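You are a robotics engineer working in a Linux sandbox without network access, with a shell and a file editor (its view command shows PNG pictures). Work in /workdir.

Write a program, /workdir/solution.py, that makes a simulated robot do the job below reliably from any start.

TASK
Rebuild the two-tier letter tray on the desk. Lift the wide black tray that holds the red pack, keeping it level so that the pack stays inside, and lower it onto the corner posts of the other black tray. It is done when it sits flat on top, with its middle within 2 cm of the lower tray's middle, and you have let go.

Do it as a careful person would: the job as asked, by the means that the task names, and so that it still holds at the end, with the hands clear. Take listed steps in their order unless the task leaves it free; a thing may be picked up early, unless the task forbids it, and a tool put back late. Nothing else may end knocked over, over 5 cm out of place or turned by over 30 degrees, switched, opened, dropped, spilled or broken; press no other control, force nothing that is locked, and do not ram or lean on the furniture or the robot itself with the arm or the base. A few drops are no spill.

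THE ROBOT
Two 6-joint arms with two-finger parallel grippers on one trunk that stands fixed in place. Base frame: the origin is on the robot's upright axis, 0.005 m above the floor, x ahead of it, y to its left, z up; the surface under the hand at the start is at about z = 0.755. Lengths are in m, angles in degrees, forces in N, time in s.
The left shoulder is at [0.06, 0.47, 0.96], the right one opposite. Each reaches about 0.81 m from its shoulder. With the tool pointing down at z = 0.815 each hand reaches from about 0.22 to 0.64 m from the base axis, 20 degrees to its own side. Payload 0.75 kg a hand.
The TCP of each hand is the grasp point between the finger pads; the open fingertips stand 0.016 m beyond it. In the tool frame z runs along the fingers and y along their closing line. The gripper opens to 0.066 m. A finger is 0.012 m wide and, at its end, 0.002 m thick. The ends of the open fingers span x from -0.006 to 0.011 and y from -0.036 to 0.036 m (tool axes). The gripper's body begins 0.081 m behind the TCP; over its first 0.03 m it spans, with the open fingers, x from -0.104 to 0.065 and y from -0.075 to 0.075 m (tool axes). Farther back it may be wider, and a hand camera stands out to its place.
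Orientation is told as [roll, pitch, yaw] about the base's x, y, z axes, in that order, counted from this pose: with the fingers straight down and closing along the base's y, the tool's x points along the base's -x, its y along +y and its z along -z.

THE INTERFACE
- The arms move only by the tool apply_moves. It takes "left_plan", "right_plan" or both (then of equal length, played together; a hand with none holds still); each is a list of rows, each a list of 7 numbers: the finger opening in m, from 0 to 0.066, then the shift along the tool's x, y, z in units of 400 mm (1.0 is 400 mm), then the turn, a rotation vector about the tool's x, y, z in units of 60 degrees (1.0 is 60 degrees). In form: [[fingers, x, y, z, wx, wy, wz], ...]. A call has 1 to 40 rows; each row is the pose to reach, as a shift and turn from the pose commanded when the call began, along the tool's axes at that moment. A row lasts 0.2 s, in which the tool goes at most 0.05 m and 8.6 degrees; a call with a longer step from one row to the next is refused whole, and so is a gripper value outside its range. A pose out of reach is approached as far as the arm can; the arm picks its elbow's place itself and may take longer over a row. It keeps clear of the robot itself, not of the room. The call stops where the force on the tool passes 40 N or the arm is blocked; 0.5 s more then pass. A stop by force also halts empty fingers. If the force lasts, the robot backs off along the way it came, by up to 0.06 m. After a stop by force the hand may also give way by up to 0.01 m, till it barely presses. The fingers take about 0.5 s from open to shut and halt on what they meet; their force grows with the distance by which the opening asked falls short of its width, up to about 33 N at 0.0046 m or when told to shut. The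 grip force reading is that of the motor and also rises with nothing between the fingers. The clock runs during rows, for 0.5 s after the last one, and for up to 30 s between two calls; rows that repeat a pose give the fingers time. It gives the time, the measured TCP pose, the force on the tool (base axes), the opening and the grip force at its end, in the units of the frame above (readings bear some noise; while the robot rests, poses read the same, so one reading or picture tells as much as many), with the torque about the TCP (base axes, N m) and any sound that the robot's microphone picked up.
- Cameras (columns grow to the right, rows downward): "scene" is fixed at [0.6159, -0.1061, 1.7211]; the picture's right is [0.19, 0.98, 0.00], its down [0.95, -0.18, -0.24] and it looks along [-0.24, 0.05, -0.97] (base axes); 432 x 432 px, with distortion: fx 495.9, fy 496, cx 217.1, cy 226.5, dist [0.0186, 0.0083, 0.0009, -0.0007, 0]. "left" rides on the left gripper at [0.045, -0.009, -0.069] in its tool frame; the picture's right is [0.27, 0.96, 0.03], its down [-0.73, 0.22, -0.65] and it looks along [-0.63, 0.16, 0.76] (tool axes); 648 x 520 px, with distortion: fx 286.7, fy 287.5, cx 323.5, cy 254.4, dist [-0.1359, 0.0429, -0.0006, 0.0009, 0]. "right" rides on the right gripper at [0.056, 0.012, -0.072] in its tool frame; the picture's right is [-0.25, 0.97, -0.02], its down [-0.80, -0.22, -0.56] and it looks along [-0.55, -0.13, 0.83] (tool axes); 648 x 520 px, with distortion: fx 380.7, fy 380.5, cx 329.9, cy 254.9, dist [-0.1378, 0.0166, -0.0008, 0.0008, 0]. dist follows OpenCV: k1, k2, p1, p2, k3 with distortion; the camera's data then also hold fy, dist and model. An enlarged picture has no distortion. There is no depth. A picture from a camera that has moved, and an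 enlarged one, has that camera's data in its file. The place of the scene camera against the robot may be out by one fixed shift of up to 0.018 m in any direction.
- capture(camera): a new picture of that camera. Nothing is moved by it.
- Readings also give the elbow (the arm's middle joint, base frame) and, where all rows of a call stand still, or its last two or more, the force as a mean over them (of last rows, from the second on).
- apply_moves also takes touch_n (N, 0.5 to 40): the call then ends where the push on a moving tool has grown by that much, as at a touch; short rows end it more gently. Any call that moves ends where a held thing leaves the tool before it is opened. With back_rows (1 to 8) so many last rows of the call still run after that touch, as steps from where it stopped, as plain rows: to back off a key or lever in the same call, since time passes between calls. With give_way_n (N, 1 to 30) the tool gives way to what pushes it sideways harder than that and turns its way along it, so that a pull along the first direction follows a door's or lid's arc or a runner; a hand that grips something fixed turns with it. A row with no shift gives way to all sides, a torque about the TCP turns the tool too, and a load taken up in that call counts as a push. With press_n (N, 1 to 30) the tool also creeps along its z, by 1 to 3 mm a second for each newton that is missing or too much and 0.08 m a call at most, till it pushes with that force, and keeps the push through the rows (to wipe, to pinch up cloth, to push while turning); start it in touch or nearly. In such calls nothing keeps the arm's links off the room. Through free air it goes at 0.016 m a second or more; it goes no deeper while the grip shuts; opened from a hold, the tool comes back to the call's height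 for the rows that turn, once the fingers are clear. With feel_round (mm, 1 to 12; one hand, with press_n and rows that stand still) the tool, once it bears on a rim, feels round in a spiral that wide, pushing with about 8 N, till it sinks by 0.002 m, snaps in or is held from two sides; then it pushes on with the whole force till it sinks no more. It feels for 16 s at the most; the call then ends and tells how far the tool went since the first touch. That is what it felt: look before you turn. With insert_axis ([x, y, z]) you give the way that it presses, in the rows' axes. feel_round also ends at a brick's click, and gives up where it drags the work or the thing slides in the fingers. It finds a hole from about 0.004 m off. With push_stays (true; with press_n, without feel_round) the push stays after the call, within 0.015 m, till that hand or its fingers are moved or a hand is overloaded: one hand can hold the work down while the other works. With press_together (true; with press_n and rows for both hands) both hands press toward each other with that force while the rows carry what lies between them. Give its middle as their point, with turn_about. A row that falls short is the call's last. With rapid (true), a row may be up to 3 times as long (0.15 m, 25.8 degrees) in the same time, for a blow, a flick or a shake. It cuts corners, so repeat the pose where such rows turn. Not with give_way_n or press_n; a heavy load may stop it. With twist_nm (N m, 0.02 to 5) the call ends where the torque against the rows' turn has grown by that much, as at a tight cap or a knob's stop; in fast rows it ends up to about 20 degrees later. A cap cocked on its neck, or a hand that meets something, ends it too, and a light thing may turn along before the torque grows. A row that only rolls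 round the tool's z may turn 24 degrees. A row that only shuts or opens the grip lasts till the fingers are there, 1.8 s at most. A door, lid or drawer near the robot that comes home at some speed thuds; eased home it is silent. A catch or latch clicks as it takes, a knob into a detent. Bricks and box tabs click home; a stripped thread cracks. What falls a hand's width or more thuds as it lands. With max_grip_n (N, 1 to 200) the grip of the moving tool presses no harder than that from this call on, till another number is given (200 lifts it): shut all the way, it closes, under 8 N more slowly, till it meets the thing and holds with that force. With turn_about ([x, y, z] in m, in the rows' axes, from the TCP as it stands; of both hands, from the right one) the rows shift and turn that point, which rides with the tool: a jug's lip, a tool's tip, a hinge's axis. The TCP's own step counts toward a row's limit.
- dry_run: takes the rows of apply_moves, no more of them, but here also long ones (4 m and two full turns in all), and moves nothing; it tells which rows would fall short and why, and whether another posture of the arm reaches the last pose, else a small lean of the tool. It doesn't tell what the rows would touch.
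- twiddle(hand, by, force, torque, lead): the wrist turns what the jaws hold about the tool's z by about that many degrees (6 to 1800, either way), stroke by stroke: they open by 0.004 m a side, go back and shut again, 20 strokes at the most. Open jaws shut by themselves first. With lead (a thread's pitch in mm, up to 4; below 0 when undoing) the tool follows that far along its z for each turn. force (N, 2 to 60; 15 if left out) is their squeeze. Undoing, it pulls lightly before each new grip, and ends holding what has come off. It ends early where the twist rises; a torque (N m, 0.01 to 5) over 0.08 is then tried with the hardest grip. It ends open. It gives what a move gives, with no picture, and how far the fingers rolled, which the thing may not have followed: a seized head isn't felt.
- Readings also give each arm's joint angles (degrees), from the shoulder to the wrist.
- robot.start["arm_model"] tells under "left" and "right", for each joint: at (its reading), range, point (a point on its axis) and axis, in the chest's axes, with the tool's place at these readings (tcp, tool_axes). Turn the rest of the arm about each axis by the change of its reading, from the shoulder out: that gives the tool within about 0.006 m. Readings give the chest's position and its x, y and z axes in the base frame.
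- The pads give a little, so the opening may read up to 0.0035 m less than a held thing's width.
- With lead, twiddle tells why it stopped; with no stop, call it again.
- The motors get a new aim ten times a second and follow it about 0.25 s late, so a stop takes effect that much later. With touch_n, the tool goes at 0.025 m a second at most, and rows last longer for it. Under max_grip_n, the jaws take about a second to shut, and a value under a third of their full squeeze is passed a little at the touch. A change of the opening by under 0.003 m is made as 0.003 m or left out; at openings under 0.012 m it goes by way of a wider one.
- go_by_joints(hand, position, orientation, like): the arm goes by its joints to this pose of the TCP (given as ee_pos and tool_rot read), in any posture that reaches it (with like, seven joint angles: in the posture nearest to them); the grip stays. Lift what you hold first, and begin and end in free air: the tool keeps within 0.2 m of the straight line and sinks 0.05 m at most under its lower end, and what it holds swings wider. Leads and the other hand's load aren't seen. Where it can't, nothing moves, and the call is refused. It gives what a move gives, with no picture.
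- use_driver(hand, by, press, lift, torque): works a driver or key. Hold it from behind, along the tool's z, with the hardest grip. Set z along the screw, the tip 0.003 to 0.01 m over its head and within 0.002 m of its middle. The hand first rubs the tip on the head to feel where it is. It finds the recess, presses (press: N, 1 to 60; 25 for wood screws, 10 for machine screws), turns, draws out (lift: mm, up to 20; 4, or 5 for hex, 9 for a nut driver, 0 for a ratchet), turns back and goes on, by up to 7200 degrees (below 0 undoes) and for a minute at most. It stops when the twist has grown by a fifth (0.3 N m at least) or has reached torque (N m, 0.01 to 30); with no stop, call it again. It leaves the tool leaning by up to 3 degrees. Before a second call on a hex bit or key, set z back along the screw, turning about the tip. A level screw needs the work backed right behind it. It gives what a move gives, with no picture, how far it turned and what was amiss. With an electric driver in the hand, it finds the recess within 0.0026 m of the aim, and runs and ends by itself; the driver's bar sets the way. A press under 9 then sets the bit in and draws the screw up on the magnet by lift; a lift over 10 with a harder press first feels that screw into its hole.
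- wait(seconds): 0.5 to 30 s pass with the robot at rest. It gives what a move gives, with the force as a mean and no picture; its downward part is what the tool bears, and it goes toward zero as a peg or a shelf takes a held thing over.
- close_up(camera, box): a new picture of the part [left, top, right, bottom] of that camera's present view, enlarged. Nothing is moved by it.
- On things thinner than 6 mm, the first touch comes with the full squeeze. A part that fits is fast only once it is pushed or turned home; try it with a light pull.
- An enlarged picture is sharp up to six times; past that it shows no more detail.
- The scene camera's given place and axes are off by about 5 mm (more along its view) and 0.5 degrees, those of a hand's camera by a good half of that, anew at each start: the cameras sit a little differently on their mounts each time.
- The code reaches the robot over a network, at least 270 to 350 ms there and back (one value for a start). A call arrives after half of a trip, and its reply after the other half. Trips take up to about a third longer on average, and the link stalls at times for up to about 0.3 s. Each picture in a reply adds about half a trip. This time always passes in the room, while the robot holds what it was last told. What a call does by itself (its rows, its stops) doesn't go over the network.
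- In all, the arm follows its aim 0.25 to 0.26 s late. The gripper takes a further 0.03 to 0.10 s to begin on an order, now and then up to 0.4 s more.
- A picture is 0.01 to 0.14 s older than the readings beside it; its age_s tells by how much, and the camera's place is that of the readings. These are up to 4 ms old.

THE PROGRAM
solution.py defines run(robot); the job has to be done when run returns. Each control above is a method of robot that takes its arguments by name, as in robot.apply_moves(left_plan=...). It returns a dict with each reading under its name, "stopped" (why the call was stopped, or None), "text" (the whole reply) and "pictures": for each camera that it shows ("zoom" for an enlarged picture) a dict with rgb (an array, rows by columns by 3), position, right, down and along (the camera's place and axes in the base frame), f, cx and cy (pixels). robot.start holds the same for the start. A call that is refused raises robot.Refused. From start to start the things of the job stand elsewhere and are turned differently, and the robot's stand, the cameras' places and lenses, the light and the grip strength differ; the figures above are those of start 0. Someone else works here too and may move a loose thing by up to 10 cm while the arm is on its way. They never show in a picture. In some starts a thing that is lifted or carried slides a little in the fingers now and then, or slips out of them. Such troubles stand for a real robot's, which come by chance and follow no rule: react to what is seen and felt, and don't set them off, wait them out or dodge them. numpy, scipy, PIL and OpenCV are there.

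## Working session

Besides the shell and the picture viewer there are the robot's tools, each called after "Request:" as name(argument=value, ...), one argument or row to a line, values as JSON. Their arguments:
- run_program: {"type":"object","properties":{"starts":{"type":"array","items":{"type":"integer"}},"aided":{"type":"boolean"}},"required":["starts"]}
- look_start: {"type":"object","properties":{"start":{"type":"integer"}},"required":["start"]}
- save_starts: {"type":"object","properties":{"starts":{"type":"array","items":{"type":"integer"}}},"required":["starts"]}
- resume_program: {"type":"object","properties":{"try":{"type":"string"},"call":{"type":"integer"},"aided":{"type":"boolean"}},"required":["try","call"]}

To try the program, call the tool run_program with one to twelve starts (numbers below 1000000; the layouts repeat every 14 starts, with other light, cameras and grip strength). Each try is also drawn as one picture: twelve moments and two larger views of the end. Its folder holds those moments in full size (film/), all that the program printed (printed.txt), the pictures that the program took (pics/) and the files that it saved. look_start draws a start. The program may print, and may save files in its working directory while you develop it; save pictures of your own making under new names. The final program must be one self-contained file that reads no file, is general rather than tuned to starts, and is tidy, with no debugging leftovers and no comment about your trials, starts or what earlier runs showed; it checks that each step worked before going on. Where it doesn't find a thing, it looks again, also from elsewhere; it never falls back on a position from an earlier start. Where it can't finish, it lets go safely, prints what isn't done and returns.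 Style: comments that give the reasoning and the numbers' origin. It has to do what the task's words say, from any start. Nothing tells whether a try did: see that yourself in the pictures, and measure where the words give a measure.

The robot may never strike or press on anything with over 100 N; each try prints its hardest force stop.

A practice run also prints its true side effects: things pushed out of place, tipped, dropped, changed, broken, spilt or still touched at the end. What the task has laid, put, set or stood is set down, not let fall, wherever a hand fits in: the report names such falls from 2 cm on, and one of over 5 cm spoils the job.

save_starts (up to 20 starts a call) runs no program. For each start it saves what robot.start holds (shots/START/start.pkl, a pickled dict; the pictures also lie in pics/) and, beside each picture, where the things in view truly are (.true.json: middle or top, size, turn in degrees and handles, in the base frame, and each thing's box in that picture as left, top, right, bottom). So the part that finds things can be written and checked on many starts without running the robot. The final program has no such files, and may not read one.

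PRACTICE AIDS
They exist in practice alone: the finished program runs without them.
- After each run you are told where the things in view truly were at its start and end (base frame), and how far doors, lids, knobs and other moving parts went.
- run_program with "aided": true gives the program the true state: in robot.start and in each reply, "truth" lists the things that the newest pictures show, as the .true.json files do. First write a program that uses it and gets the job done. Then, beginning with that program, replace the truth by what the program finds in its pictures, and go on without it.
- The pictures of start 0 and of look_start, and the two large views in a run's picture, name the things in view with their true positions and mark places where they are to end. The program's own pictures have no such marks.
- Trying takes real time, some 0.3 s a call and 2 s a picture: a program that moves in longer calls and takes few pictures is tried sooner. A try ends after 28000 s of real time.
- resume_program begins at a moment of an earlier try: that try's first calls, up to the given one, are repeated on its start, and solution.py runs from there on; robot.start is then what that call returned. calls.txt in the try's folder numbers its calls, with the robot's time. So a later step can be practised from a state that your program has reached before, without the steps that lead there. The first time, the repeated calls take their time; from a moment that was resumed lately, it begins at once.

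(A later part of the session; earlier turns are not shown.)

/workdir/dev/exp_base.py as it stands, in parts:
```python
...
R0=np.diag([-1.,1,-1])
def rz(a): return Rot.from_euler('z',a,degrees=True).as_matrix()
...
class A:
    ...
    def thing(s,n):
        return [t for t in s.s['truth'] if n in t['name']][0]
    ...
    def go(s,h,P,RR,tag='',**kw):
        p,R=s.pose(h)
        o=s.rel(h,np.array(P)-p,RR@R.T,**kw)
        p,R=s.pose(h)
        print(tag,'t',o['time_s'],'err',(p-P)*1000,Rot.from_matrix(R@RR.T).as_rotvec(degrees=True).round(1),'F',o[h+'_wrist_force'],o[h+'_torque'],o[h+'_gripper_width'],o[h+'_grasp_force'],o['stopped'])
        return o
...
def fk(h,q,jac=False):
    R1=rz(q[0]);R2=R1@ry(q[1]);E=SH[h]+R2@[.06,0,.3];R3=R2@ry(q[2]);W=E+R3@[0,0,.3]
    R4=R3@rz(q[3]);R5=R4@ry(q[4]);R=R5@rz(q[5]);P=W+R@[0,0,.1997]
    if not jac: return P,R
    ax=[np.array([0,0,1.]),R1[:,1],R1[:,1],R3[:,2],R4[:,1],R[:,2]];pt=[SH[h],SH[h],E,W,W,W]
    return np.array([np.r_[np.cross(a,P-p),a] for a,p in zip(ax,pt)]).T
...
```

Request:
run_program(
  starts=[7,3,11],
  aided=true,
)

```text
start 7: the program ran to its end; ended at 84 s after 54 calls; force stops 0; side effects: none; picture: runs/004_start7/film.png
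truly, at the start (base frame, m): upper letter tray middle [0.484, -0.175, 0.788], turned 4.0 degrees; lower letter tray middle [0.466, 0.132, 0.788], turned -5.0 degrees; order form middle [0.466, 0.132, 0.762], its own corners [[0.604, 0.013, 0.761], [0.623, 0.223, 0.762], [0.328, 0.25, 0.762], [0.309, 0.041, 0.761]], 100% lying open; memory stick pack middle [0.449, -0.157, 0.771], turned 14.0 degrees; HDMI cable box middle [0.745, 0.189, 0.886], turned 99.0 degrees
truly, at the end (base frame, m): upper letter tray middle [0.484, -0.175, 0.788], turned 4.0 degrees; lower letter tray middle [0.466, 0.132, 0.788], turned -5.0 degrees; memory stick pack middle [0.449, -0.157, 0.771], turned 14.0 degrees; order form middle [0.466, 0.132, 0.762], its own corners [[0.604, 0.013, 0.761], [0.623, 0.223, 0.762], [0.328, 0.25, 0.762], [0.309, 0.041, 0.761]], 100% lying open; payment leaflet middle [0.777, -0.251, 0.759], its own corners [[0.946, -0.318, 0.758], [0.896, -0.114, 0.758], [0.608, -0.184, 0.758], [0.657, -0.388, 0.759]], 100% lying open; prepaid card middle [0.694, 0.032, 0.759], turned 90.0 degrees; HDMI cable box middle [0.745, 0.189, 0.886], turned 99.0 degrees

start 3: the program ran to its end; ended at 86 s after 54 calls; force stops 0; side effects: none; picture: runs/004_start3/film.png
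truly, at the start (base frame, m): upper letter tray middle [0.451, -0.064, 0.795], turned -1.0 degrees; lower letter tray middle [0.523, 0.195, 0.795], turned -3.0 degrees; memory stick pack middle [0.417, -0.043, 0.777], turned 9.0 degrees; order form middle [0.523, 0.195, 0.768], its own corners [[0.665, 0.082, 0.768], [0.677, 0.291, 0.769], [0.381, 0.309, 0.769], [0.368, 0.1, 0.768]], 100% lying open
truly, at the end (base frame, m): upper letter tray middle [0.451, -0.064, 0.795], turned -1.0 degrees; lower letter tray middle [0.523, 0.195, 0.795], turned -3.0 degrees; memory stick pack middle [0.417, -0.043, 0.777], turned 9.0 degrees; order form middle [0.523, 0.195, 0.768], its own corners [[0.665, 0.082, 0.768], [0.677, 0.291, 0.769], [0.381, 0.309, 0.769], [0.368, 0.1, 0.768]], 100% lying open; payment leaflet middle [0.776, -0.261, 0.765], its own corners [[0.935, -0.348, 0.765], [0.912, -0.139, 0.765], [0.616, -0.173, 0.765], [0.64, -0.382, 0.765]], 100% lying open; prepaid card middle [0.734, 0.028, 0.765], turned 91.0 degrees

start 11: the program ran to its end; ended at 86 s after 54 calls; force stops 0; side effects: none; picture: runs/004_start11/film.png
truly, at the start (base frame, m): upper letter tray middle [0.508, -0.051, 0.79], turned -1.0 degrees; lower letter tray middle [0.529, 0.26, 0.79], turned -5.0 degrees; memory stick pack middle [0.474, -0.03, 0.772], turned 9.0 degrees; order form middle [0.529, 0.26, 0.763], its own corners [[0.667, 0.141, 0.763], [0.687, 0.35, 0.763], [0.391, 0.378, 0.763], [0.371, 0.169, 0.763]], 100% lying open
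truly, at the end (base frame, m): upper letter tray middle [0.508, -0.051, 0.79], turned -1.0 degrees; lower letter tray middle [0.529, 0.26, 0.79], turned -5.0 degrees; memory stick pack middle [0.474, -0.03, 0.772], turned 9.0 degrees; computer mouse middle [0.478, -0.515, 0.778], turned -57.0 degrees; order form middle [0.529, 0.26, 0.763], its own corners [[0.667, 0.141, 0.763], [0.687, 0.35, 0.763], [0.391, 0.378, 0.763], [0.371, 0.169, 0.763]], 100% lying open; cordless handset middle [0.693, -0.598, 0.852], turned -104.0 degrees; payment leaflet middle [0.842, -0.141, 0.76], its own corners [[1.001, -0.229, 0.76], [0.978, -0.02, 0.76], [0.682, -0.054, 0.76], [0.706, -0.262, 0.76]], 100% lying open
```

```bash
cd /workdir && cat > dev/an1.py <<'E'
import sys; sys.path.insert(0,'dev')
from exp_base import *
np.set_printoptions(precision=2,suppress=True,linewidth=200,floatmode='fixed',sign=' ')
for s in (7,3,11):
    log=pickle.load(open(f'runs/004_start{s}/log.pkl','rb'))
    E=[];T=[]
    for i,(tag,qc,qm,o) in enumerate(log):
        tau=fk('right',qm,True).T@np.r_[o['right_wrist_force'],o['right_torque']]
        E.append(qc-qm);T.append(tau)
        if (s==7 and (i<27 or i>41)) or (s!=7 and i>41 and i%2==0): print(tag,'e',qc-qm,'dq',qm-log[0][1],'tau',tau)
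    E=np.radians(E);T=np.array(T)
    print('K',[np.polyfit(E[:,j],T[:,j],1).round(2) for j in range(6)])
    print(qm,o['right_joint angles'])
E
python3 dev/an1.py
```

```text
go e [-0.20  0.61 -0.60  0.13 -0.64 -0.12] dq [ 0.20 -0.61  0.60 -0.13  0.64  0.12] tau [ 0.09  1.95  5.88  0.02  4.34  0.03]
ramp e [-0.17  0.54 -0.75  0.06 -0.36 -0.07] dq [ 0.17 -0.54  0.75 -0.06  0.36  0.07] tau [ 0.26  1.89  5.97  0.07  4.45  0.01]
ramp e [ 0.08  0.58 -0.23  0.07 -0.04  0.21] dq [ 0.22 -0.28  0.53  0.23  0.34  0.09] tau [-0.03  0.27  3.07 -0.15  2.61 -0.05]
ramp e [ 0.17  0.55  0.14 -0.09  0.12  0.35] dq [ 0.43  0.05  0.46  0.69  0.48  0.25] tau [-0.03 -0.51  1.11 -0.13  1.03 -0.04]
ramp e [ 0.21  0.37  0.43 -0.22 -0.05  0.35] dq [ 0.69  0.53  0.47  1.12  0.95  0.55] tau [ 0.04 -1.19  0.20 -0.06  0.55 -0.01]
ramp e [ 0.10  0.36  0.75  0.05 -0.09  0.26] dq [ 1.10  0.84  0.45  1.15  1.29  0.94] tau [-0.18 -2.59 -2.53 -0.13 -1.03 -0.03]
ramp e [ 0.19  0.28  0.55 -0.07 -0.13  0.33] dq [ 1.31  1.22  0.95  1.57  1.63  1.17] tau [ 0.11  0.19  2.10 -0.05  1.46 -0.03]
ramp e [-0.08  0.44  0.43  0.25  0.03  0.19] dq [ 1.88  1.36  1.37  1.55  1.77  1.61] tau [-0.32 -3.08 -2.78 -0.16 -0.65 -0.06]
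ramp e [ 0.19  0.61  0.23 -0.02  0.24  0.05] dq [ 1.91  1.49  1.87  2.12  1.86  2.05] tau [-0.45 -2.52 -2.41 -0.24 -0.84 -0.04]
ramp e [ 0.09  0.51  0.42 -0.13  0.18  0.05] dq [ 2.31  1.89  1.98  2.53  2.22  2.35] tau [-0.69 -2.79 -2.60 -0.30 -0.90  0.01]
ramp e [ 0.06  0.54  0.32  0.17  0.19 -0.01] dq [ 2.64  2.16  2.38  2.53  2.51  2.71] tau [-0.48 -1.71 -1.30 -0.23 -0.49 -0.03]
ramp e [ 0.13  0.48  0.51 -0.10  0.10  0.08] dq [ 2.87  2.52  2.49  3.10  2.90  2.92] tau [ 0.00 -1.43 -0.84 -0.06 -0.19 -0.02]
ramp e [-0.06  0.12  0.22 -0.38 -0.30 -0.12] dq [ 2.76  2.58  2.48  3.08  3.00  2.82] tau [ 0.05 -1.02 -0.66  0.16  0.09  0.06]
ramp e [-0.29 -0.20 -0.03 -0.04 -0.38 -0.42] dq [ 2.69  2.60  2.43  2.44  2.78  2.82] tau [ 0.18  0.98  1.76  0.12  1.25  0.03]
ramp e [-0.15 -0.40 -0.35 -0.24 -0.29 -0.32] dq [ 2.25  2.50  2.45  2.34  2.39  2.42] tau [ 0.21  2.80  4.68  0.11  2.55  0.06]
ramp e [-0.09 -0.74 -0.17 -0.46 -0.40 -0.31] dq [ 1.89  2.54  1.97  2.26  2.20  2.11] tau [-0.09  2.87  4.19  0.02  2.20  0.07]
ramp e [-0.23 -0.98 -0.29 -0.14 -0.37  0.04] dq [ 1.73  2.48  1.79  1.64  1.87  1.46] tau [ 0.05  2.87  3.36  0.10  1.57  0.04]
ramp e [-0.12 -1.34 -0.11 -0.33 -0.24  0.09] dq [ 1.32  2.54  1.31  1.53  1.44  1.11] tau [ 0.42  3.34  3.61  0.20  1.26  0.02]
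ramp e [-0.09 -1.60 -0.34 -0.20 -0.34 -0.04] dq [ 0.99  2.50  1.24  1.10  1.24  0.94] tau [ 0.40  3.82  2.95  0.17  0.79  0.07]
ramp e [ 0.03 -1.73 -0.49 -0.45 -0.32  0.05] dq [ 0.57  2.33  1.09  1.05  0.92  0.55] tau [ 0.11  3.32  2.26  0.14  0.33  0.08]
ramp e [ 0.09 -1.75 -0.52 -0.31 -0.23  0.12] dq [ 0.21  2.05  0.82  0.61  0.53  0.18] tau [ 0.15  3.67  2.35  0.02  0.41 -0.01]
ramp e [-0.09 -2.10  0.34 -0.13 -0.59 -0.15] dq [ 0.09  2.10 -0.34  0.13  0.59  0.15] tau [ 0.70  4.19  2.99  0.38  0.41  0.03]
ramp e [-0.01 -1.73 -0.15 -0.25 -0.23 -0.01] dq [-0.29  1.43 -0.15 -0.05 -0.07 -0.29] tau [-0.57  0.89 -2.99 -0.15 -2.82  0.01]
ramp e [-0.14 -1.96 -0.23 -0.30 -0.36 -0.17] dq [-0.46  1.36 -0.37 -0.30 -0.24 -0.43] tau [ 0.41  4.08  2.94  0.17  0.36  0.01]
ramp e [-0.06 -1.87 -0.31 -0.21 -0.30 -0.16] dq [-0.84  0.97 -0.59 -0.69 -0.60 -0.74] tau [ 0.37  3.95  2.60  0.28  0.53  0.07]
ramp e [-0.23 -1.79 -0.23 -0.13 -0.25 -0.46] dq [-0.97  0.59 -0.97 -1.07 -0.95 -0.74] tau [ 0.07  1.80 -1.00  0.14 -1.53  0.03]
ramp e [-0.06 -1.65 -0.50 -0.15  0.03  0.08] dq [-1.44  0.15 -1.00 -1.35 -1.53 -1.58] tau [ 0.35  2.67  0.30  0.23 -0.85  0.04]
slow e [ 0.16  0.49  0.41 -0.07  0.18  0.40] dq [ 3.84  3.51  3.59  4.07  3.82  3.60] tau [-0.56 -2.14 -2.03 -0.31 -0.83 -0.04]
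slow e [-0.26 -1.73 -0.68 -0.04 -0.15 -0.22] dq [ 0.26  1.73  0.68  0.04  0.15  0.22] tau [ 0.34  2.96  1.32  0.25 -0.14  0.05]
slow e [-0.28 -1.62 -0.96 -0.18  0.16 -0.37] dq [-3.72 -2.38 -3.04 -3.82 -4.16 -3.63] tau [ 0.19  3.12  1.21  0.24 -0.26  0.04]
slow e [ 0.03  0.46  0.39  0.18  0.16  0.12] dq [-0.03 -0.46 -0.39 -0.18 -0.16 -0.12] tau [-0.09 -2.77 -2.57 -0.14 -1.03 -0.02]
fast e [ 0.25  1.06 -0.54  0.22  0.84  0.46] dq [ 3.75  2.94  4.54  3.78  3.16  3.54] tau [-0.14 -2.16 -1.71 -0.12 -0.54 -0.07]
fast e [-0.12 -2.34 -0.02 -0.17 -0.50 -0.37] dq [ 0.12  2.34  0.02  0.17  0.50  0.37] tau [-0.09  3.87  2.45  0.10  0.40  0.04]
fast e [ 0.17 -1.88 -0.38 -0.39 -0.66  0.10] dq [-4.17 -2.12 -3.62 -3.61 -3.34 -4.10] tau [ 0.18  3.22  1.67  0.26  0.13  0.04]
fast e [ 0.43  0.64 -0.01  0.00  0.65  0.54] dq [-0.43 -0.64  0.01 -0.00 -0.65 -0.54] tau [ 0.02 -2.27 -2.35 -0.11 -0.86 -0.04]
far e [ 0.22 -1.03 -0.20 -0.85  1.01  0.22] dq [-45.49 -41.65  48.77   0.85  -6.89 -75.50] tau [-0.03 -0.25 -4.48  0.11 -3.15  0.06]
far e [ 0.54  0.70 -1.07 -0.73  0.29  0.75] dq [-31.78  -2.82   4.64   0.73  -1.73 -61.99] tau [-0.83  2.12  5.92 -0.26  3.62  0.01]
far e [ 0.13  0.24 -0.04 -0.07 -0.08  0.24] dq [  7.92  -0.69   0.80   0.07  -0.24 -22.19] tau [ 0.24  2.59  6.38  0.18  3.92 -0.01]
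far e [-0.10 -1.49  0.17 -0.09 -0.08  0.02] dq [ -9.84 -10.16  18.70   0.09  -7.13 -39.96] tau [ 0.04 -1.03 -5.86 -0.03 -3.63  0.01]
K [array([-52.86,   0.06]), array([-96.76,  -0.28]), array([-217.58,    0.11]), array([-17.73,  -0.04]), array([-147.28,   -0.08]), array([-5.98,  0.01])]
[29.53 21.01 84.39  0.09 75.99 -0.60] [29.5, 21.1, 0.0, 84.2, 0.1, 76.1, -0.7]
slow e [ 0.32  0.51  0.33 -0.31  0.17  0.29] dq [ 3.68  3.49  3.67  4.31  3.83  3.71] tau [-0.44 -2.00 -1.32 -0.23 -0.27 -0.04]
slow e [-0.02 -1.87 -0.46 -0.81 -0.26 -0.31] dq [-3.98 -2.13 -3.54 -3.19 -3.74 -3.69] tau [ 0.91  2.98  1.36  0.47 -0.07  0.05]
fast e [ 0.35  0.80 -0.10 -0.24  0.70  0.70] dq [ 3.65  3.20  4.10  4.24  3.30  3.30] tau [-0.35 -2.46 -2.43 -0.19 -0.79 -0.07]
fast e [-0.05 -1.09 -1.62 -0.64  0.24 -0.09] dq [-3.95 -2.91 -2.38 -3.36 -4.24 -3.91] tau [ 0.48  3.73  2.71  0.40  0.72  0.05]
far e [ 0.43 -1.16 -0.06 -1.14  0.53  0.60] dq [-45.71 -41.52  48.62   1.14  -6.41 -75.88] tau [ 0.13 -0.32 -4.23  0.06 -2.86 -0.01]
far e [ 0.18  1.21 -1.68 -0.42  0.82  0.24] dq [  7.87  -1.66   2.45   0.42  -1.13 -22.19] tau [-0.06  2.09  6.20 -0.04  4.00 -0.05]
K [array([-71.56,   0.13]), array([-101.06,   -0.31]), array([-199.50,   -0.48]), array([-29.01,  -0.23]), array([-85.18,   0.02]), array([-6.80,  0.01])]
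[29.61 21.27 84.05  0.51 75.98 -0.42] [29.6, 21.4, 0.0, 84.0, 0.5, 76.0, -0.5]
slow e [ 0.17  0.68  0.25  0.06  0.43  0.37] dq [ 3.83  3.32  3.75  3.94  3.57  3.63] tau [-0.18 -2.18 -1.64 -0.15 -0.47 -0.02]
slow e [ 0.12 -1.22 -0.92 -0.63  0.02 -0.07] dq [-4.12 -2.78 -3.08 -3.37 -4.02 -3.93] tau [ 0.62  3.41  1.97  0.41  0.21  0.04]
fast e [ 0.29  0.99 -0.14 -0.08  0.65  0.41] dq [ 3.71  3.01  4.14  4.08  3.35  3.59] tau [-0.05 -2.26 -1.90 -0.09 -0.63 -0.05]
fast e [ 0.07 -1.59 -0.50 -0.72 -0.32 -0.11] dq [-4.07 -2.41 -3.50 -3.28 -3.68 -3.89] tau [ 0.30  2.90  1.76  0.34  0.36  0.03]
far e [ 0.86 -0.80 -0.28 -1.11  0.53  0.82] dq [-46.13 -41.88  48.85   1.11  -6.41 -76.09] tau [ 0.19 -0.44 -4.09  0.13 -2.74  0.02]
far e [ 0.11  0.61 -0.55 -0.30  0.34  0.15] dq [  7.94  -1.06   1.32   0.30  -0.66 -22.10] tau [-0.75  1.94  5.58 -0.22  3.63 -0.04]
K [array([-41.38,   0.10]), array([-95.00,  -0.02]), array([-205.75,   -0.96]), array([-31.59,  -0.18]), array([-75.36,   0.02]), array([-5.66,  0.02])]
[29.63 20.79 84.84  0.30 75.47 -0.45] [29.6, 20.9, 0.0, 84.6, 0.4, 75.6, -0.5]
```

```bash
cd /workdir && python3 - <<'E'
import pickle
log=pickle.load(open('runs/004_start7/log.pkl','rb'))
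for t,qc,qm,o in log[::6]: print(o['right_wrist_force'],o['right_torque'],o['right_ee_pos'])
E
cp dev/exp_base.py solution.py; cat >> solution.py <<'E'
def proj(p,P):
    d=np.array(P)-p['position']; z=d@p['along']
    return p['cx']+p['f']*(d@p['right'])/z, p['cy']+p['f']*(d@p['down'])/z
def run(robot):
    a=A(robot); log=[]
    U=a.thing('upper'); L=a.thing('lower')
    a.go('right',[.36,-.62,1.08],rz(-20)@R0,v=.04)
    a.go('left',[.36,.55,1.08],rz(10)@R0,v=.04)
    o=robot.capture(camera='scene'); log.append(('scene',o)); p=o['pictures']['scene']
    def zoom(tag,P,r):
        u,v=proj(p,P); s=r*p['f']/((np.array(P)-p['position'])@p['along'])
        u=np.clip(u,s,431-s); v=np.clip(v,s,431-s)
        log.append((tag,robot.close_up(camera='scene',box=[float(u-s),float(v-s),float(u+s),float(v+s)])))
    for n,t in (('U',U),('L',L)):
        zoom(n,t['centre'],.22)
        for sx in(-1,1):
            for sy in(-1,1):
                zoom(n+'c',np.array(t['centre'])+rz(t['yaw'])@[sx*.12,sy*.09,0],.075)
    pickle.dump(log,open('log.pkl','wb'))
E
```

```text
[-15.4, -12.4, -2.8] [-0.28, 0.28, -0.03] [0.4456, -0.1519, 0.9523]
[-7.1, -6.0, -0.7] [0.21, -0.33, 0.02] [0.4314, -0.1436, 0.9348]
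[0.4, 0.7, 2.4] [-0.06, 0.18, -0.06] [0.4104, -0.1386, 0.9166]
[-2.7, -1.1, -6.8] [-0.23, 0.28, -0.06] [0.4338, -0.1473, 0.9222]
[-0.9, 0.4, -6.9] [-0.2, 0.39, -0.07] [0.4595, -0.1549, 0.9445]
[-3.1, -2.4, -8.6] [0.16, -0.05, -0.02] [0.484, -0.1642, 0.9715]
[1.0, 0.1, 0.5] [0.18, -0.36, 0.03] [0.4726, -0.1569, 0.9706]
[3.0, 1.2, 3.4] [0.16, -0.35, 0.04] [0.3954, -0.1355, 0.9045]
[1.6, 1.6, -5.2] [-0.13, 0.4, -0.05] [0.4999, -0.1748, 0.9904]
```

Request:
run_program(
  starts=[0,4,5,6,7,10,11,13,14,15,16,17],
  aided=true,
)

```text
start 0: the program ran to its end; ended at 12 s after 13 calls; force stops 0; side effects: none; picture: runs/005_start0/film.png
truly, at the start (base frame, m): upper letter tray middle [0.536, -0.27, 0.785], turned 3.0 degrees; lower letter tray middle [0.454, 0.06, 0.785], turned -84.0 degrees; memory stick pack middle [0.501, -0.252, 0.768], turned 13.0 degrees; order form middle [0.454, 0.06, 0.758], its own corners [[0.364, -0.098, 0.758], [0.573, -0.077, 0.759], [0.543, 0.219, 0.759], [0.334, 0.197, 0.758]], 100% lying open; HDMI cable box middle [0.721, 0.075, 0.895], turned 100.0 degrees; HDMI cable box middle [0.751, 0.081, 0.895], turned 100.0 degrees
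truly, at the end (base frame, m): upper letter tray middle [0.536, -0.27, 0.785], turned 3.0 degrees; lower letter tray middle [0.454, 0.06, 0.785], turned -84.0 degrees; computer mouse middle [0.446, -0.816, 0.773], turned -104.0 degrees
 t 2.4 err [-1.3  3.6  0. ] [ 0.5 -0.5  0.1] F [-10.5, 5.9, -6.8] [-0.26, -0.35, -0.02] 0.0659 0.1 None
 t 5.6 err [-3.  -2.4 -1.1] [-1.1 -0.3 -0.1] F [-12.5, -3.5, -10.2] [-0.02, -0.41, 0.03] 0.0659 0.0 None

start 4: the program ran to its end; ended at 12 s after 13 calls; force stops 0; side effects: none; picture: runs/005_start4/film.png
truly, at the start (base frame, m): upper letter tray middle [0.403, -0.318, 0.787], turned -6.0 degrees; lower letter tray middle [0.477, -0.034, 0.787], turned -19.0 degrees; order form middle [0.477, -0.034, 0.761], its own corners [[0.583, -0.181, 0.76], [0.651, 0.017, 0.761], [0.37, 0.113, 0.761], [0.302, -0.086, 0.76]], 100% lying open; memory stick pack middle [0.371, -0.295, 0.77], turned 4.0 degrees; prepaid card middle [0.696, -0.206, 0.758], turned -4.0 degrees; payment leaflet middle [0.72, -0.504, 0.758], its own corners [[0.875, -0.599, 0.757], [0.861, -0.389, 0.757], [0.565, -0.41, 0.758], [0.579, -0.619, 0.758]], 100% lying open
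truly, at the end (base frame, m): upper letter tray middle [0.403, -0.318, 0.787], turned -6.0 degrees; lower letter tray middle [0.477, -0.034, 0.787], turned -19.0 degrees; computer mouse middle [0.326, -0.877, 0.777], turned -102.0 degrees; memory stick pack middle [0.371, -0.295, 0.77], turned 4.0 degrees; cordless handset middle [0.552, -0.954, 0.849], turned -106.0 degrees
 t 2.1 err [-3.   1.1 -3.6] [0.7 0.1 0.3] F [-7.5, 4.9, -7.8] [-0.18, -0.22, -0.04] 0.066 0.1 None
 t 5.8 err [-2.6  1.2 -2.2] [-1.4 -0.1 -0.2] F [-11.5, -3.0, -8.6] [0.23, -0.36, 0.07] 0.066 0.0 None

start 5: the program ran to its end; ended at 12 s after 13 calls; force stops 0; side effects: none; picture: runs/005_start5/film.png
truly, at the start (base frame, m): upper letter tray middle [0.475, -0.246, 0.797], turned 1.0 degrees; lower letter tray middle [0.454, 0.09, 0.797], turned -179.0 degrees; memory stick pack middle [0.441, -0.227, 0.78], turned 11.0 degrees; order form middle [0.454, 0.09, 0.771], its own corners [[0.304, 0.193, 0.77], [0.307, -0.017, 0.771], [0.604, -0.012, 0.771], [0.601, 0.198, 0.77]], 100% lying open; HDMI cable box middle [0.737, 0.068, 0.898], turned 91.0 degrees; HDMI cable box middle [0.765, 0.068, 0.898], turned 91.0 degrees
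truly, at the end (base frame, m): upper letter tray middle [0.475, -0.246, 0.797], turned 1.0 degrees; lower letter tray middle [0.454, 0.09, 0.797], turned -179.0 degrees; computer mouse middle [0.433, -0.748, 0.787], turned -69.0 degrees
 t 2.8 err [-2.5  4.2 -1.9] [ 0.9 -0.2  0.1] F [-12.7, 5.5, -10.6] [-0.23, -0.3, -0.01] 0.0661 0.1 None
 t 6.0 err [-3.6 -0.7 -5.1] [-1.2 -0.   0. ] F [-13.0, -2.8, -8.9] [0.12, -0.33, 0.07] 0.0661 0.1 None

start 6: the program ran to its end; ended at 12 s after 13 calls; force stops 0; side effects: none; picture: runs/005_start6/film.png
truly, at the start (base frame, m): upper letter tray middle [0.507, -0.317, 0.784], turned -4.0 degrees; lower letter tray middle [0.51, 0.048, 0.783], turned 85.0 degrees; order form middle [0.51, 0.048, 0.757], its own corners [[0.628, 0.186, 0.757], [0.419, 0.205, 0.757], [0.392, -0.09, 0.757], [0.601, -0.11, 0.757]], 100% lying open; memory stick pack middle [0.475, -0.295, 0.766], turned 6.0 degrees; HDMI cable box middle [0.691, 0.056, 0.892], turned 84.0 degrees; HDMI cable box middle [0.722, 0.053, 0.892], turned 84.0 degrees; cable display middle [0.761, 0.047, 0.91], turned 84.0 degrees; HDMI cable box middle [0.752, 0.05, 0.892], turned 84.0 degrees; prepaid card middle [0.696, -0.095, 0.754], turned 45.0 degrees; payment leaflet middle [0.736, -0.383, 0.754], its own corners [[0.895, -0.471, 0.754], [0.873, -0.262, 0.754], [0.578, -0.294, 0.754], [0.6, -0.503, 0.754]], 100% lying open; HDMI cable box middle [0.783, 0.047, 0.892], turned 84.0 degrees
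truly, at the end (base frame, m): upper letter tray middle [0.507, -0.317, 0.784], turned -4.0 degrees; lower letter tray middle [0.51, 0.048, 0.783], turned 85.0 degrees; computer mouse middle [0.374, -0.748, 0.772], turned -40.0 degrees; cordless handset middle [0.585, -0.838, 0.845], turned -104.0 degrees; phone cradle middle [0.585, -0.838, 0.773], turned -104.0 degrees
 t 2.5 err [-1.6  3.5  0.2] [ 0.8 -0.3 -0.1] F [-12.2, 6.9, -10.0] [-0.11, -0.38, -0.07] 0.0661 0.0 None
 t 6.2 err [-2.6 -0.1 -2.9] [-1.4 -0.3 -0.1] F [-12.6, -4.3, -10.0] [0.24, -0.37, 0.06] 0.0661 0.1 None

start 7: the program ran to its end; ended at 11 s after 13 calls; force stops 0; side effects: none; picture: runs/005_start7/film.png
truly, at the start (base frame, m): upper letter tray middle [0.484, -0.175, 0.788], turned 4.0 degrees; lower letter tray middle [0.466, 0.132, 0.788], turned -5.0 degrees; order form middle [0.466, 0.132, 0.762], its own corners [[0.604, 0.013, 0.761], [0.623, 0.223, 0.762], [0.328, 0.25, 0.762], [0.309, 0.041, 0.761]], 100% lying open; memory stick pack middle [0.449, -0.157, 0.771], turned 14.0 degrees; HDMI cable box middle [0.745, 0.189, 0.886], turned 99.0 degrees
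truly, at the end (base frame, m): upper letter tray middle [0.484, -0.175, 0.788], turned 4.0 degrees; lower letter tray middle [0.466, 0.132, 0.788], turned -5.0 degrees; computer mouse middle [0.458, -0.648, 0.777], turned -96.0 degrees; cordless handset middle [0.687, -0.723, 0.85], turned -96.0 degrees
 t 3.1 err [-4.3  1.7 -6.1] [1.1 0.2 0.2] F [-10.5, 6.1, -6.4] [0.2, 0.31, -0.02] 0.0659 0.1 None
 t 6.1 err [-3.5 -0.6 -2.9] [-0.8 -0.1 -0.2] F [-12.8, -3.0, -8.6] [0.19, -0.42, 0.01] 0.0659 0.2 None

start 10: the program ran to its end; ended at 13 s after 13 calls; force stops 0; side effects: none; picture: runs/005_start10/film.png
truly, at the start (base frame, m): upper letter tray middle [0.462, -0.177, 0.796], turned 6.0 degrees; lower letter tray middle [0.435, 0.13, 0.796], turned -2.0 degrees; memory stick pack middle [0.426, -0.161, 0.778], turned 16.0 degrees; order form middle [0.435, 0.13, 0.769], its own corners [[0.58, 0.02, 0.769], [0.587, 0.229, 0.769], [0.29, 0.239, 0.77], [0.283, 0.03, 0.769]], 100% lying open
truly, at the end (base frame, m): upper letter tray middle [0.462, -0.177, 0.796], turned 6.0 degrees; lower letter tray middle [0.435, 0.13, 0.796], turned -2.0 degrees; computer mouse middle [0.469, -0.78, 0.785], turned -44.0 degrees; cordless handset middle [0.72, -0.741, 0.858], turned -94.0 degrees
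 t 3.1 err [-2.2  2.5 -1.3] [ 0.9 -0.1 -0. ] F [-11.5, 6.1, -8.6] [-0.24, -0.3, -0.04] 0.0659 0.0 None
 t 6.4 err [-4.  -1.8 -2.7] [-1.   0.5 -0.1] F [-10.7, -2.9, -5.2] [-0.03, 0.5, 0.05] 0.0659 0.0 None

start 11: the program ran to its end; ended at 11 s after 13 calls; force stops 0; side effects: none; picture: runs/005_start11/film.png
truly, at the start (base frame, m): upper letter tray middle [0.508, -0.051, 0.79], turned -1.0 degrees; lower letter tray middle [0.529, 0.26, 0.79], turned -5.0 degrees; memory stick pack middle [0.474, -0.03, 0.772], turned 9.0 degrees; order form middle [0.529, 0.26, 0.763], its own corners [[0.667, 0.141, 0.763], [0.687, 0.35, 0.763], [0.391, 0.378, 0.763], [0.371, 0.169, 0.763]], 100% lying open
truly, at the end (base frame, m): upper letter tray middle [0.508, -0.051, 0.79], turned -1.0 degrees; lower letter tray middle [0.529, 0.26, 0.79], turned -5.0 degrees; computer mouse middle [0.478, -0.515, 0.778], turned -57.0 degrees; laptop lid middle [0.487, -0.847, 0.86], turned to 72.0 degrees (shut 0.0, open 110.0); monitor middle [0.648, -0.814, 1.005], turned -127.0 degrees; laptop middle [0.434, -0.834, 0.769], turned -104.0 degrees; cordless handset middle [0.693, -0.598, 0.852], turned -104.0 degrees; phone cradle middle [0.693, -0.598, 0.78], turned -104.0 degrees
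truly, parts that move: laptop lid turns from 0 (shut) to 110 (open) degrees: 72 at the start, 72 to 72 on the way, 72 at the end
 t 3.5 err [-3.4  2.5 -4.7] [ 1.2 -0.2  0.2] F [-10.2, 5.7, -7.2] [-0.25, -0.21, -0.02] 0.066 0.0 None
 t 6.1 err [-3.4 -0.9 -1.4] [-0.7 -0.  -0.2] F [-12.9, -4.5, -8.1] [0.17, -0.4, 0.01] 0.066 0.2 None

start 13: the program ran to its end; ended at 12 s after 13 calls; force stops 0; side effects: none; picture: runs/005_start13/film.png
truly, at the start (base frame, m): upper letter tray middle [0.471, -0.369, 0.783], turned -7.0 degrees; lower letter tray middle [0.467, -0.029, 0.782], turned -90.0 degrees; order form middle [0.467, -0.029, 0.756], its own corners [[0.362, -0.177, 0.756], [0.572, -0.178, 0.756], [0.573, 0.119, 0.756], [0.363, 0.12, 0.756]], 100% lying open; memory stick pack middle [0.44, -0.345, 0.765], turned 3.0 degrees; HDMI cable box middle [0.689, -0.016, 0.883], turned 83.0 degrees; HDMI cable box middle [0.718, -0.02, 0.883], turned 83.0 degrees; prepaid card middle [0.643, -0.18, 0.753], turned 99.0 degrees
truly, at the end (base frame, m): upper letter tray middle [0.471, -0.369, 0.783], turned -7.0 degrees; lower letter tray middle [0.467, -0.029, 0.782], turned -90.0 degrees; cordless handset middle [0.485, -0.918, 0.844], turned -107.0 degrees; memory stick pack middle [0.44, -0.345, 0.765], turned 3.0 degrees; computer mouse middle [0.248, -0.906, 0.771], turned -104.0 degrees; phone cradle middle [0.485, -0.918, 0.772], turned -107.0 degrees
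 t 2.3 err [-2.2  3.  -1.6] [ 0.5 -0.3  0.2] F [-11.2, 7.4, -8.6] [-0.25, -0.29, -0.06] 0.066 0.1 None
 t 6.3 err [-4.1 -0.9 -3.7] [-1.5 -0.3 -0.1] F [-11.8, -2.8, -8.6] [0.15, -0.26, 0.0] 0.066 0.0 None

start 14: the program ran to its end; ended at 11 s after 13 calls; force stops 0; side effects: none; picture: runs/005_start14/film.png
truly, at the start (base frame, m): upper letter tray middle [0.536, -0.27, 0.785], turned 3.0 degrees; lower letter tray middle [0.454, 0.06, 0.785], turned -84.0 degrees; order form middle [0.454, 0.06, 0.758], its own corners [[0.364, -0.098, 0.758], [0.573, -0.077, 0.759], [0.543, 0.219, 0.759], [0.334, 0.197, 0.758]], 100% lying open; memory stick pack middle [0.501, -0.252, 0.768], turned 13.0 degrees; HDMI cable box middle [0.721, 0.075, 0.895], turned 100.0 degrees; HDMI cable box middle [0.751, 0.081, 0.895], turned 100.0 degrees; payment leaflet middle [0.804, -0.343, 0.755], its own corners [[0.972, -0.412, 0.755], [0.925, -0.208, 0.755], [0.636, -0.274, 0.755], [0.683, -0.479, 0.755]], 100% lying open; cable display middle [0.792, 0.086, 0.914], turned 100.0 degrees; HDMI cable box middle [0.782, 0.086, 0.895], turned 100.0 degrees
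truly, at the end (base frame, m): upper letter tray middle [0.536, -0.27, 0.785], turned 3.0 degrees; lower letter tray middle [0.454, 0.06, 0.785], turned -84.0 degrees; computer mouse middle [0.446, -0.816, 0.773], turned -104.0 degrees
 t 2.4 err [ 0.6 -1.3 -5.7] [ 1.2  0.3 -0.1] F [-2.6, 2.8, -7.6] [-0.24, -0.25, -0.03] 0.066 0.1 None
 t 5.8 err [ 0.1 -1.4 -2.6] [-1.3 -0.2 -0.2] F [-12.5, -4.0, -9.5] [0.19, -0.34, 0.06] 0.066 0.1 None

start 15: the program ran to its end; ended at 12 s after 13 calls; force stops 0; side effects: none; picture: runs/005_start15/film.png
truly, at the start (base frame, m): upper letter tray middle [0.57, -0.324, 0.786], turned 2.0 degrees; lower letter tray middle [0.478, -0.032, 0.786], turned -177.0 degrees; order form middle [0.478, -0.032, 0.759], its own corners [[0.324, 0.065, 0.759], [0.335, -0.145, 0.759], [0.632, -0.13, 0.759], [0.621, 0.08, 0.759]], 100% lying open; memory stick pack middle [0.535, -0.306, 0.768], turned 12.0 degrees; prepaid card middle [0.733, -0.074, 0.756], turned 15.0 degrees; HDMI cable box middle [0.784, 0.084, 0.887], turned 73.0 degrees
truly, at the end (base frame, m): upper letter tray middle [0.57, -0.324, 0.786], turned 2.0 degrees; lower letter tray middle [0.478, -0.032, 0.786], turned -177.0 degrees; computer mouse middle [0.476, -0.768, 0.774], turned -89.0 degrees
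 t 1.7 err [-3.3  4.5  2.2] [ 0.3 -0.2  0.2] F [-12.6, 5.7, -9.5] [-0.24, -0.26, -0.07] 0.0661 0.1 None
 t 5.6 err [-2.3 -1.  -4.8] [-1.4  0.1 -0.1] F [-11.5, -3.6, -9.1] [0.12, -0.27, 0.07] 0.0661 0.1 None

start 16: the program ran to its end; ended at 12 s after 13 calls; force stops 0; side effects: none; picture: runs/005_start16/film.png
truly, at the start (base frame, m): upper letter tray middle [0.551, -0.334, 0.795], turned 5.0 degrees; lower letter tray middle [0.461, 0.027, 0.795], turned -82.0 degrees; memory stick pack middle [0.515, -0.317, 0.778], turned 15.0 degrees; order form middle [0.461, 0.027, 0.768], its own corners [[0.378, -0.134, 0.768], [0.586, -0.105, 0.769], [0.544, 0.189, 0.769], [0.336, 0.16, 0.768]], 100% lying open; HDMI cable box middle [0.677, 0.13, 0.9], turned 88.0 degrees
truly, at the end (base frame, m): upper letter tray middle [0.551, -0.334, 0.795], turned 5.0 degrees; lower letter tray middle [0.461, 0.027, 0.795], turned -82.0 degrees; computer mouse middle [0.443, -0.721, 0.784], turned -77.0 degrees; cordless handset middle [0.685, -0.795, 0.857], turned -95.0 degrees; memory stick pack middle [0.515, -0.317, 0.778], turned 15.0 degrees
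 t 2.5 err [ 0.8  0.5 -1.4] [ 0.6 -0.4  0.2] F [-11.6, 5.9, -8.7] [-0.15, -0.36, -0.04] 0.0661 0.1 None
 t 6.1 err [-3.5 -2.2 -3.8] [-1.2 -0.1 -0.2] F [-10.9, -3.3, -7.3] [0.22, -0.38, 0.06] 0.0661 0.1 None

start 17: the program ran to its end; ended at 11 s after 13 calls; force stops 0; side effects: none; picture: runs/005_start17/film.png
truly, at the start (base frame, m): upper letter tray middle [0.451, -0.064, 0.795], turned -1.0 degrees; lower letter tray middle [0.523, 0.195, 0.795], turned -3.0 degrees; memory stick pack middle [0.417, -0.043, 0.777], turned 9.0 degrees; order form middle [0.523, 0.195, 0.768], its own corners [[0.665, 0.082, 0.768], [0.677, 0.291, 0.769], [0.381, 0.309, 0.769], [0.368, 0.1, 0.768]], 100% lying open; cable display middle [0.84, 0.167, 0.915], turned 103.0 degrees; HDMI cable box middle [0.831, 0.167, 0.898], turned 103.0 degrees; prepaid card middle [0.734, 0.028, 0.765], turned 91.0 degrees
truly, at the end (base frame, m): upper letter tray middle [0.451, -0.064, 0.795], turned -1.0 degrees; lower letter tray middle [0.523, 0.195, 0.795], turned -3.0 degrees; computer mouse middle [0.401, -0.604, 0.784], turned -63.0 degrees; cordless handset middle [0.628, -0.718, 0.857], turned -103.0 degrees; monitor middle [0.583, -0.933, 1.01], turned -126.0 degrees; phone cradle middle [0.628, -0.718, 0.785], turned -103.0 degrees; laptop lid middle [0.422, -0.967, 0.865], turned to 72.0 degrees (shut 0.0, open 110.0); laptop middle [0.369, -0.954, 0.774], turned -103.0 degrees
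truly, parts that move: laptop lid turns from 0 (shut) to 110 (open) degrees: 72 at the start, 72 to 72 on the way, 72 at the end
 t 3.5 err [-3.2  1.7 -5.9] [ 1.3  0.2 -0.1] F [-11.9, 6.1, -9.0] [-0.16, -0.25, -0.03] 0.066 0.0 None
 t 6.1 err [ 0.4 -0.9 -7. ] [-1.   0.7 -0.1] F [-1.1, -0.7, -9.1] [0.19, -0.41, 0.03] 0.066 0.1 None
```

```bash
cd /workdir && python3 -c "
import pickle,numpy as np,cv2
def g(r):
    p=list(r['pictures'].values())[0]
    im=np.array(p['rgb'])[:,:,::-1]; return (255*(im/255.)**0.55).astype(np.uint8)
ims=[]
for s in (4,5,10,11,14,7):
    o=pickle.load(open(f'runs/005_start{s}/log.pkl','rb'))
    ims+= [g(o[1][1]),g(o[6][1])]
cv2.imwrite('v/z.png',np.vstack([np.hstack(ims[i:i+4]) for i in (0,4,8)]))
ims=[]
for s in (14,10,5):
    o=pickle.load(open(f'runs/005_start{s}/log.pkl','rb'))
    ims+= [g(o[i][1]) for i in ((2,3,4,5) if s!=10 else (7,8,9,10))]
cv2.imwrite('v/z2.png',np.vstack([np.hstack(ims[i:i+4]) for i in (0,4,8)]))
"
```

```text
(no output)
```

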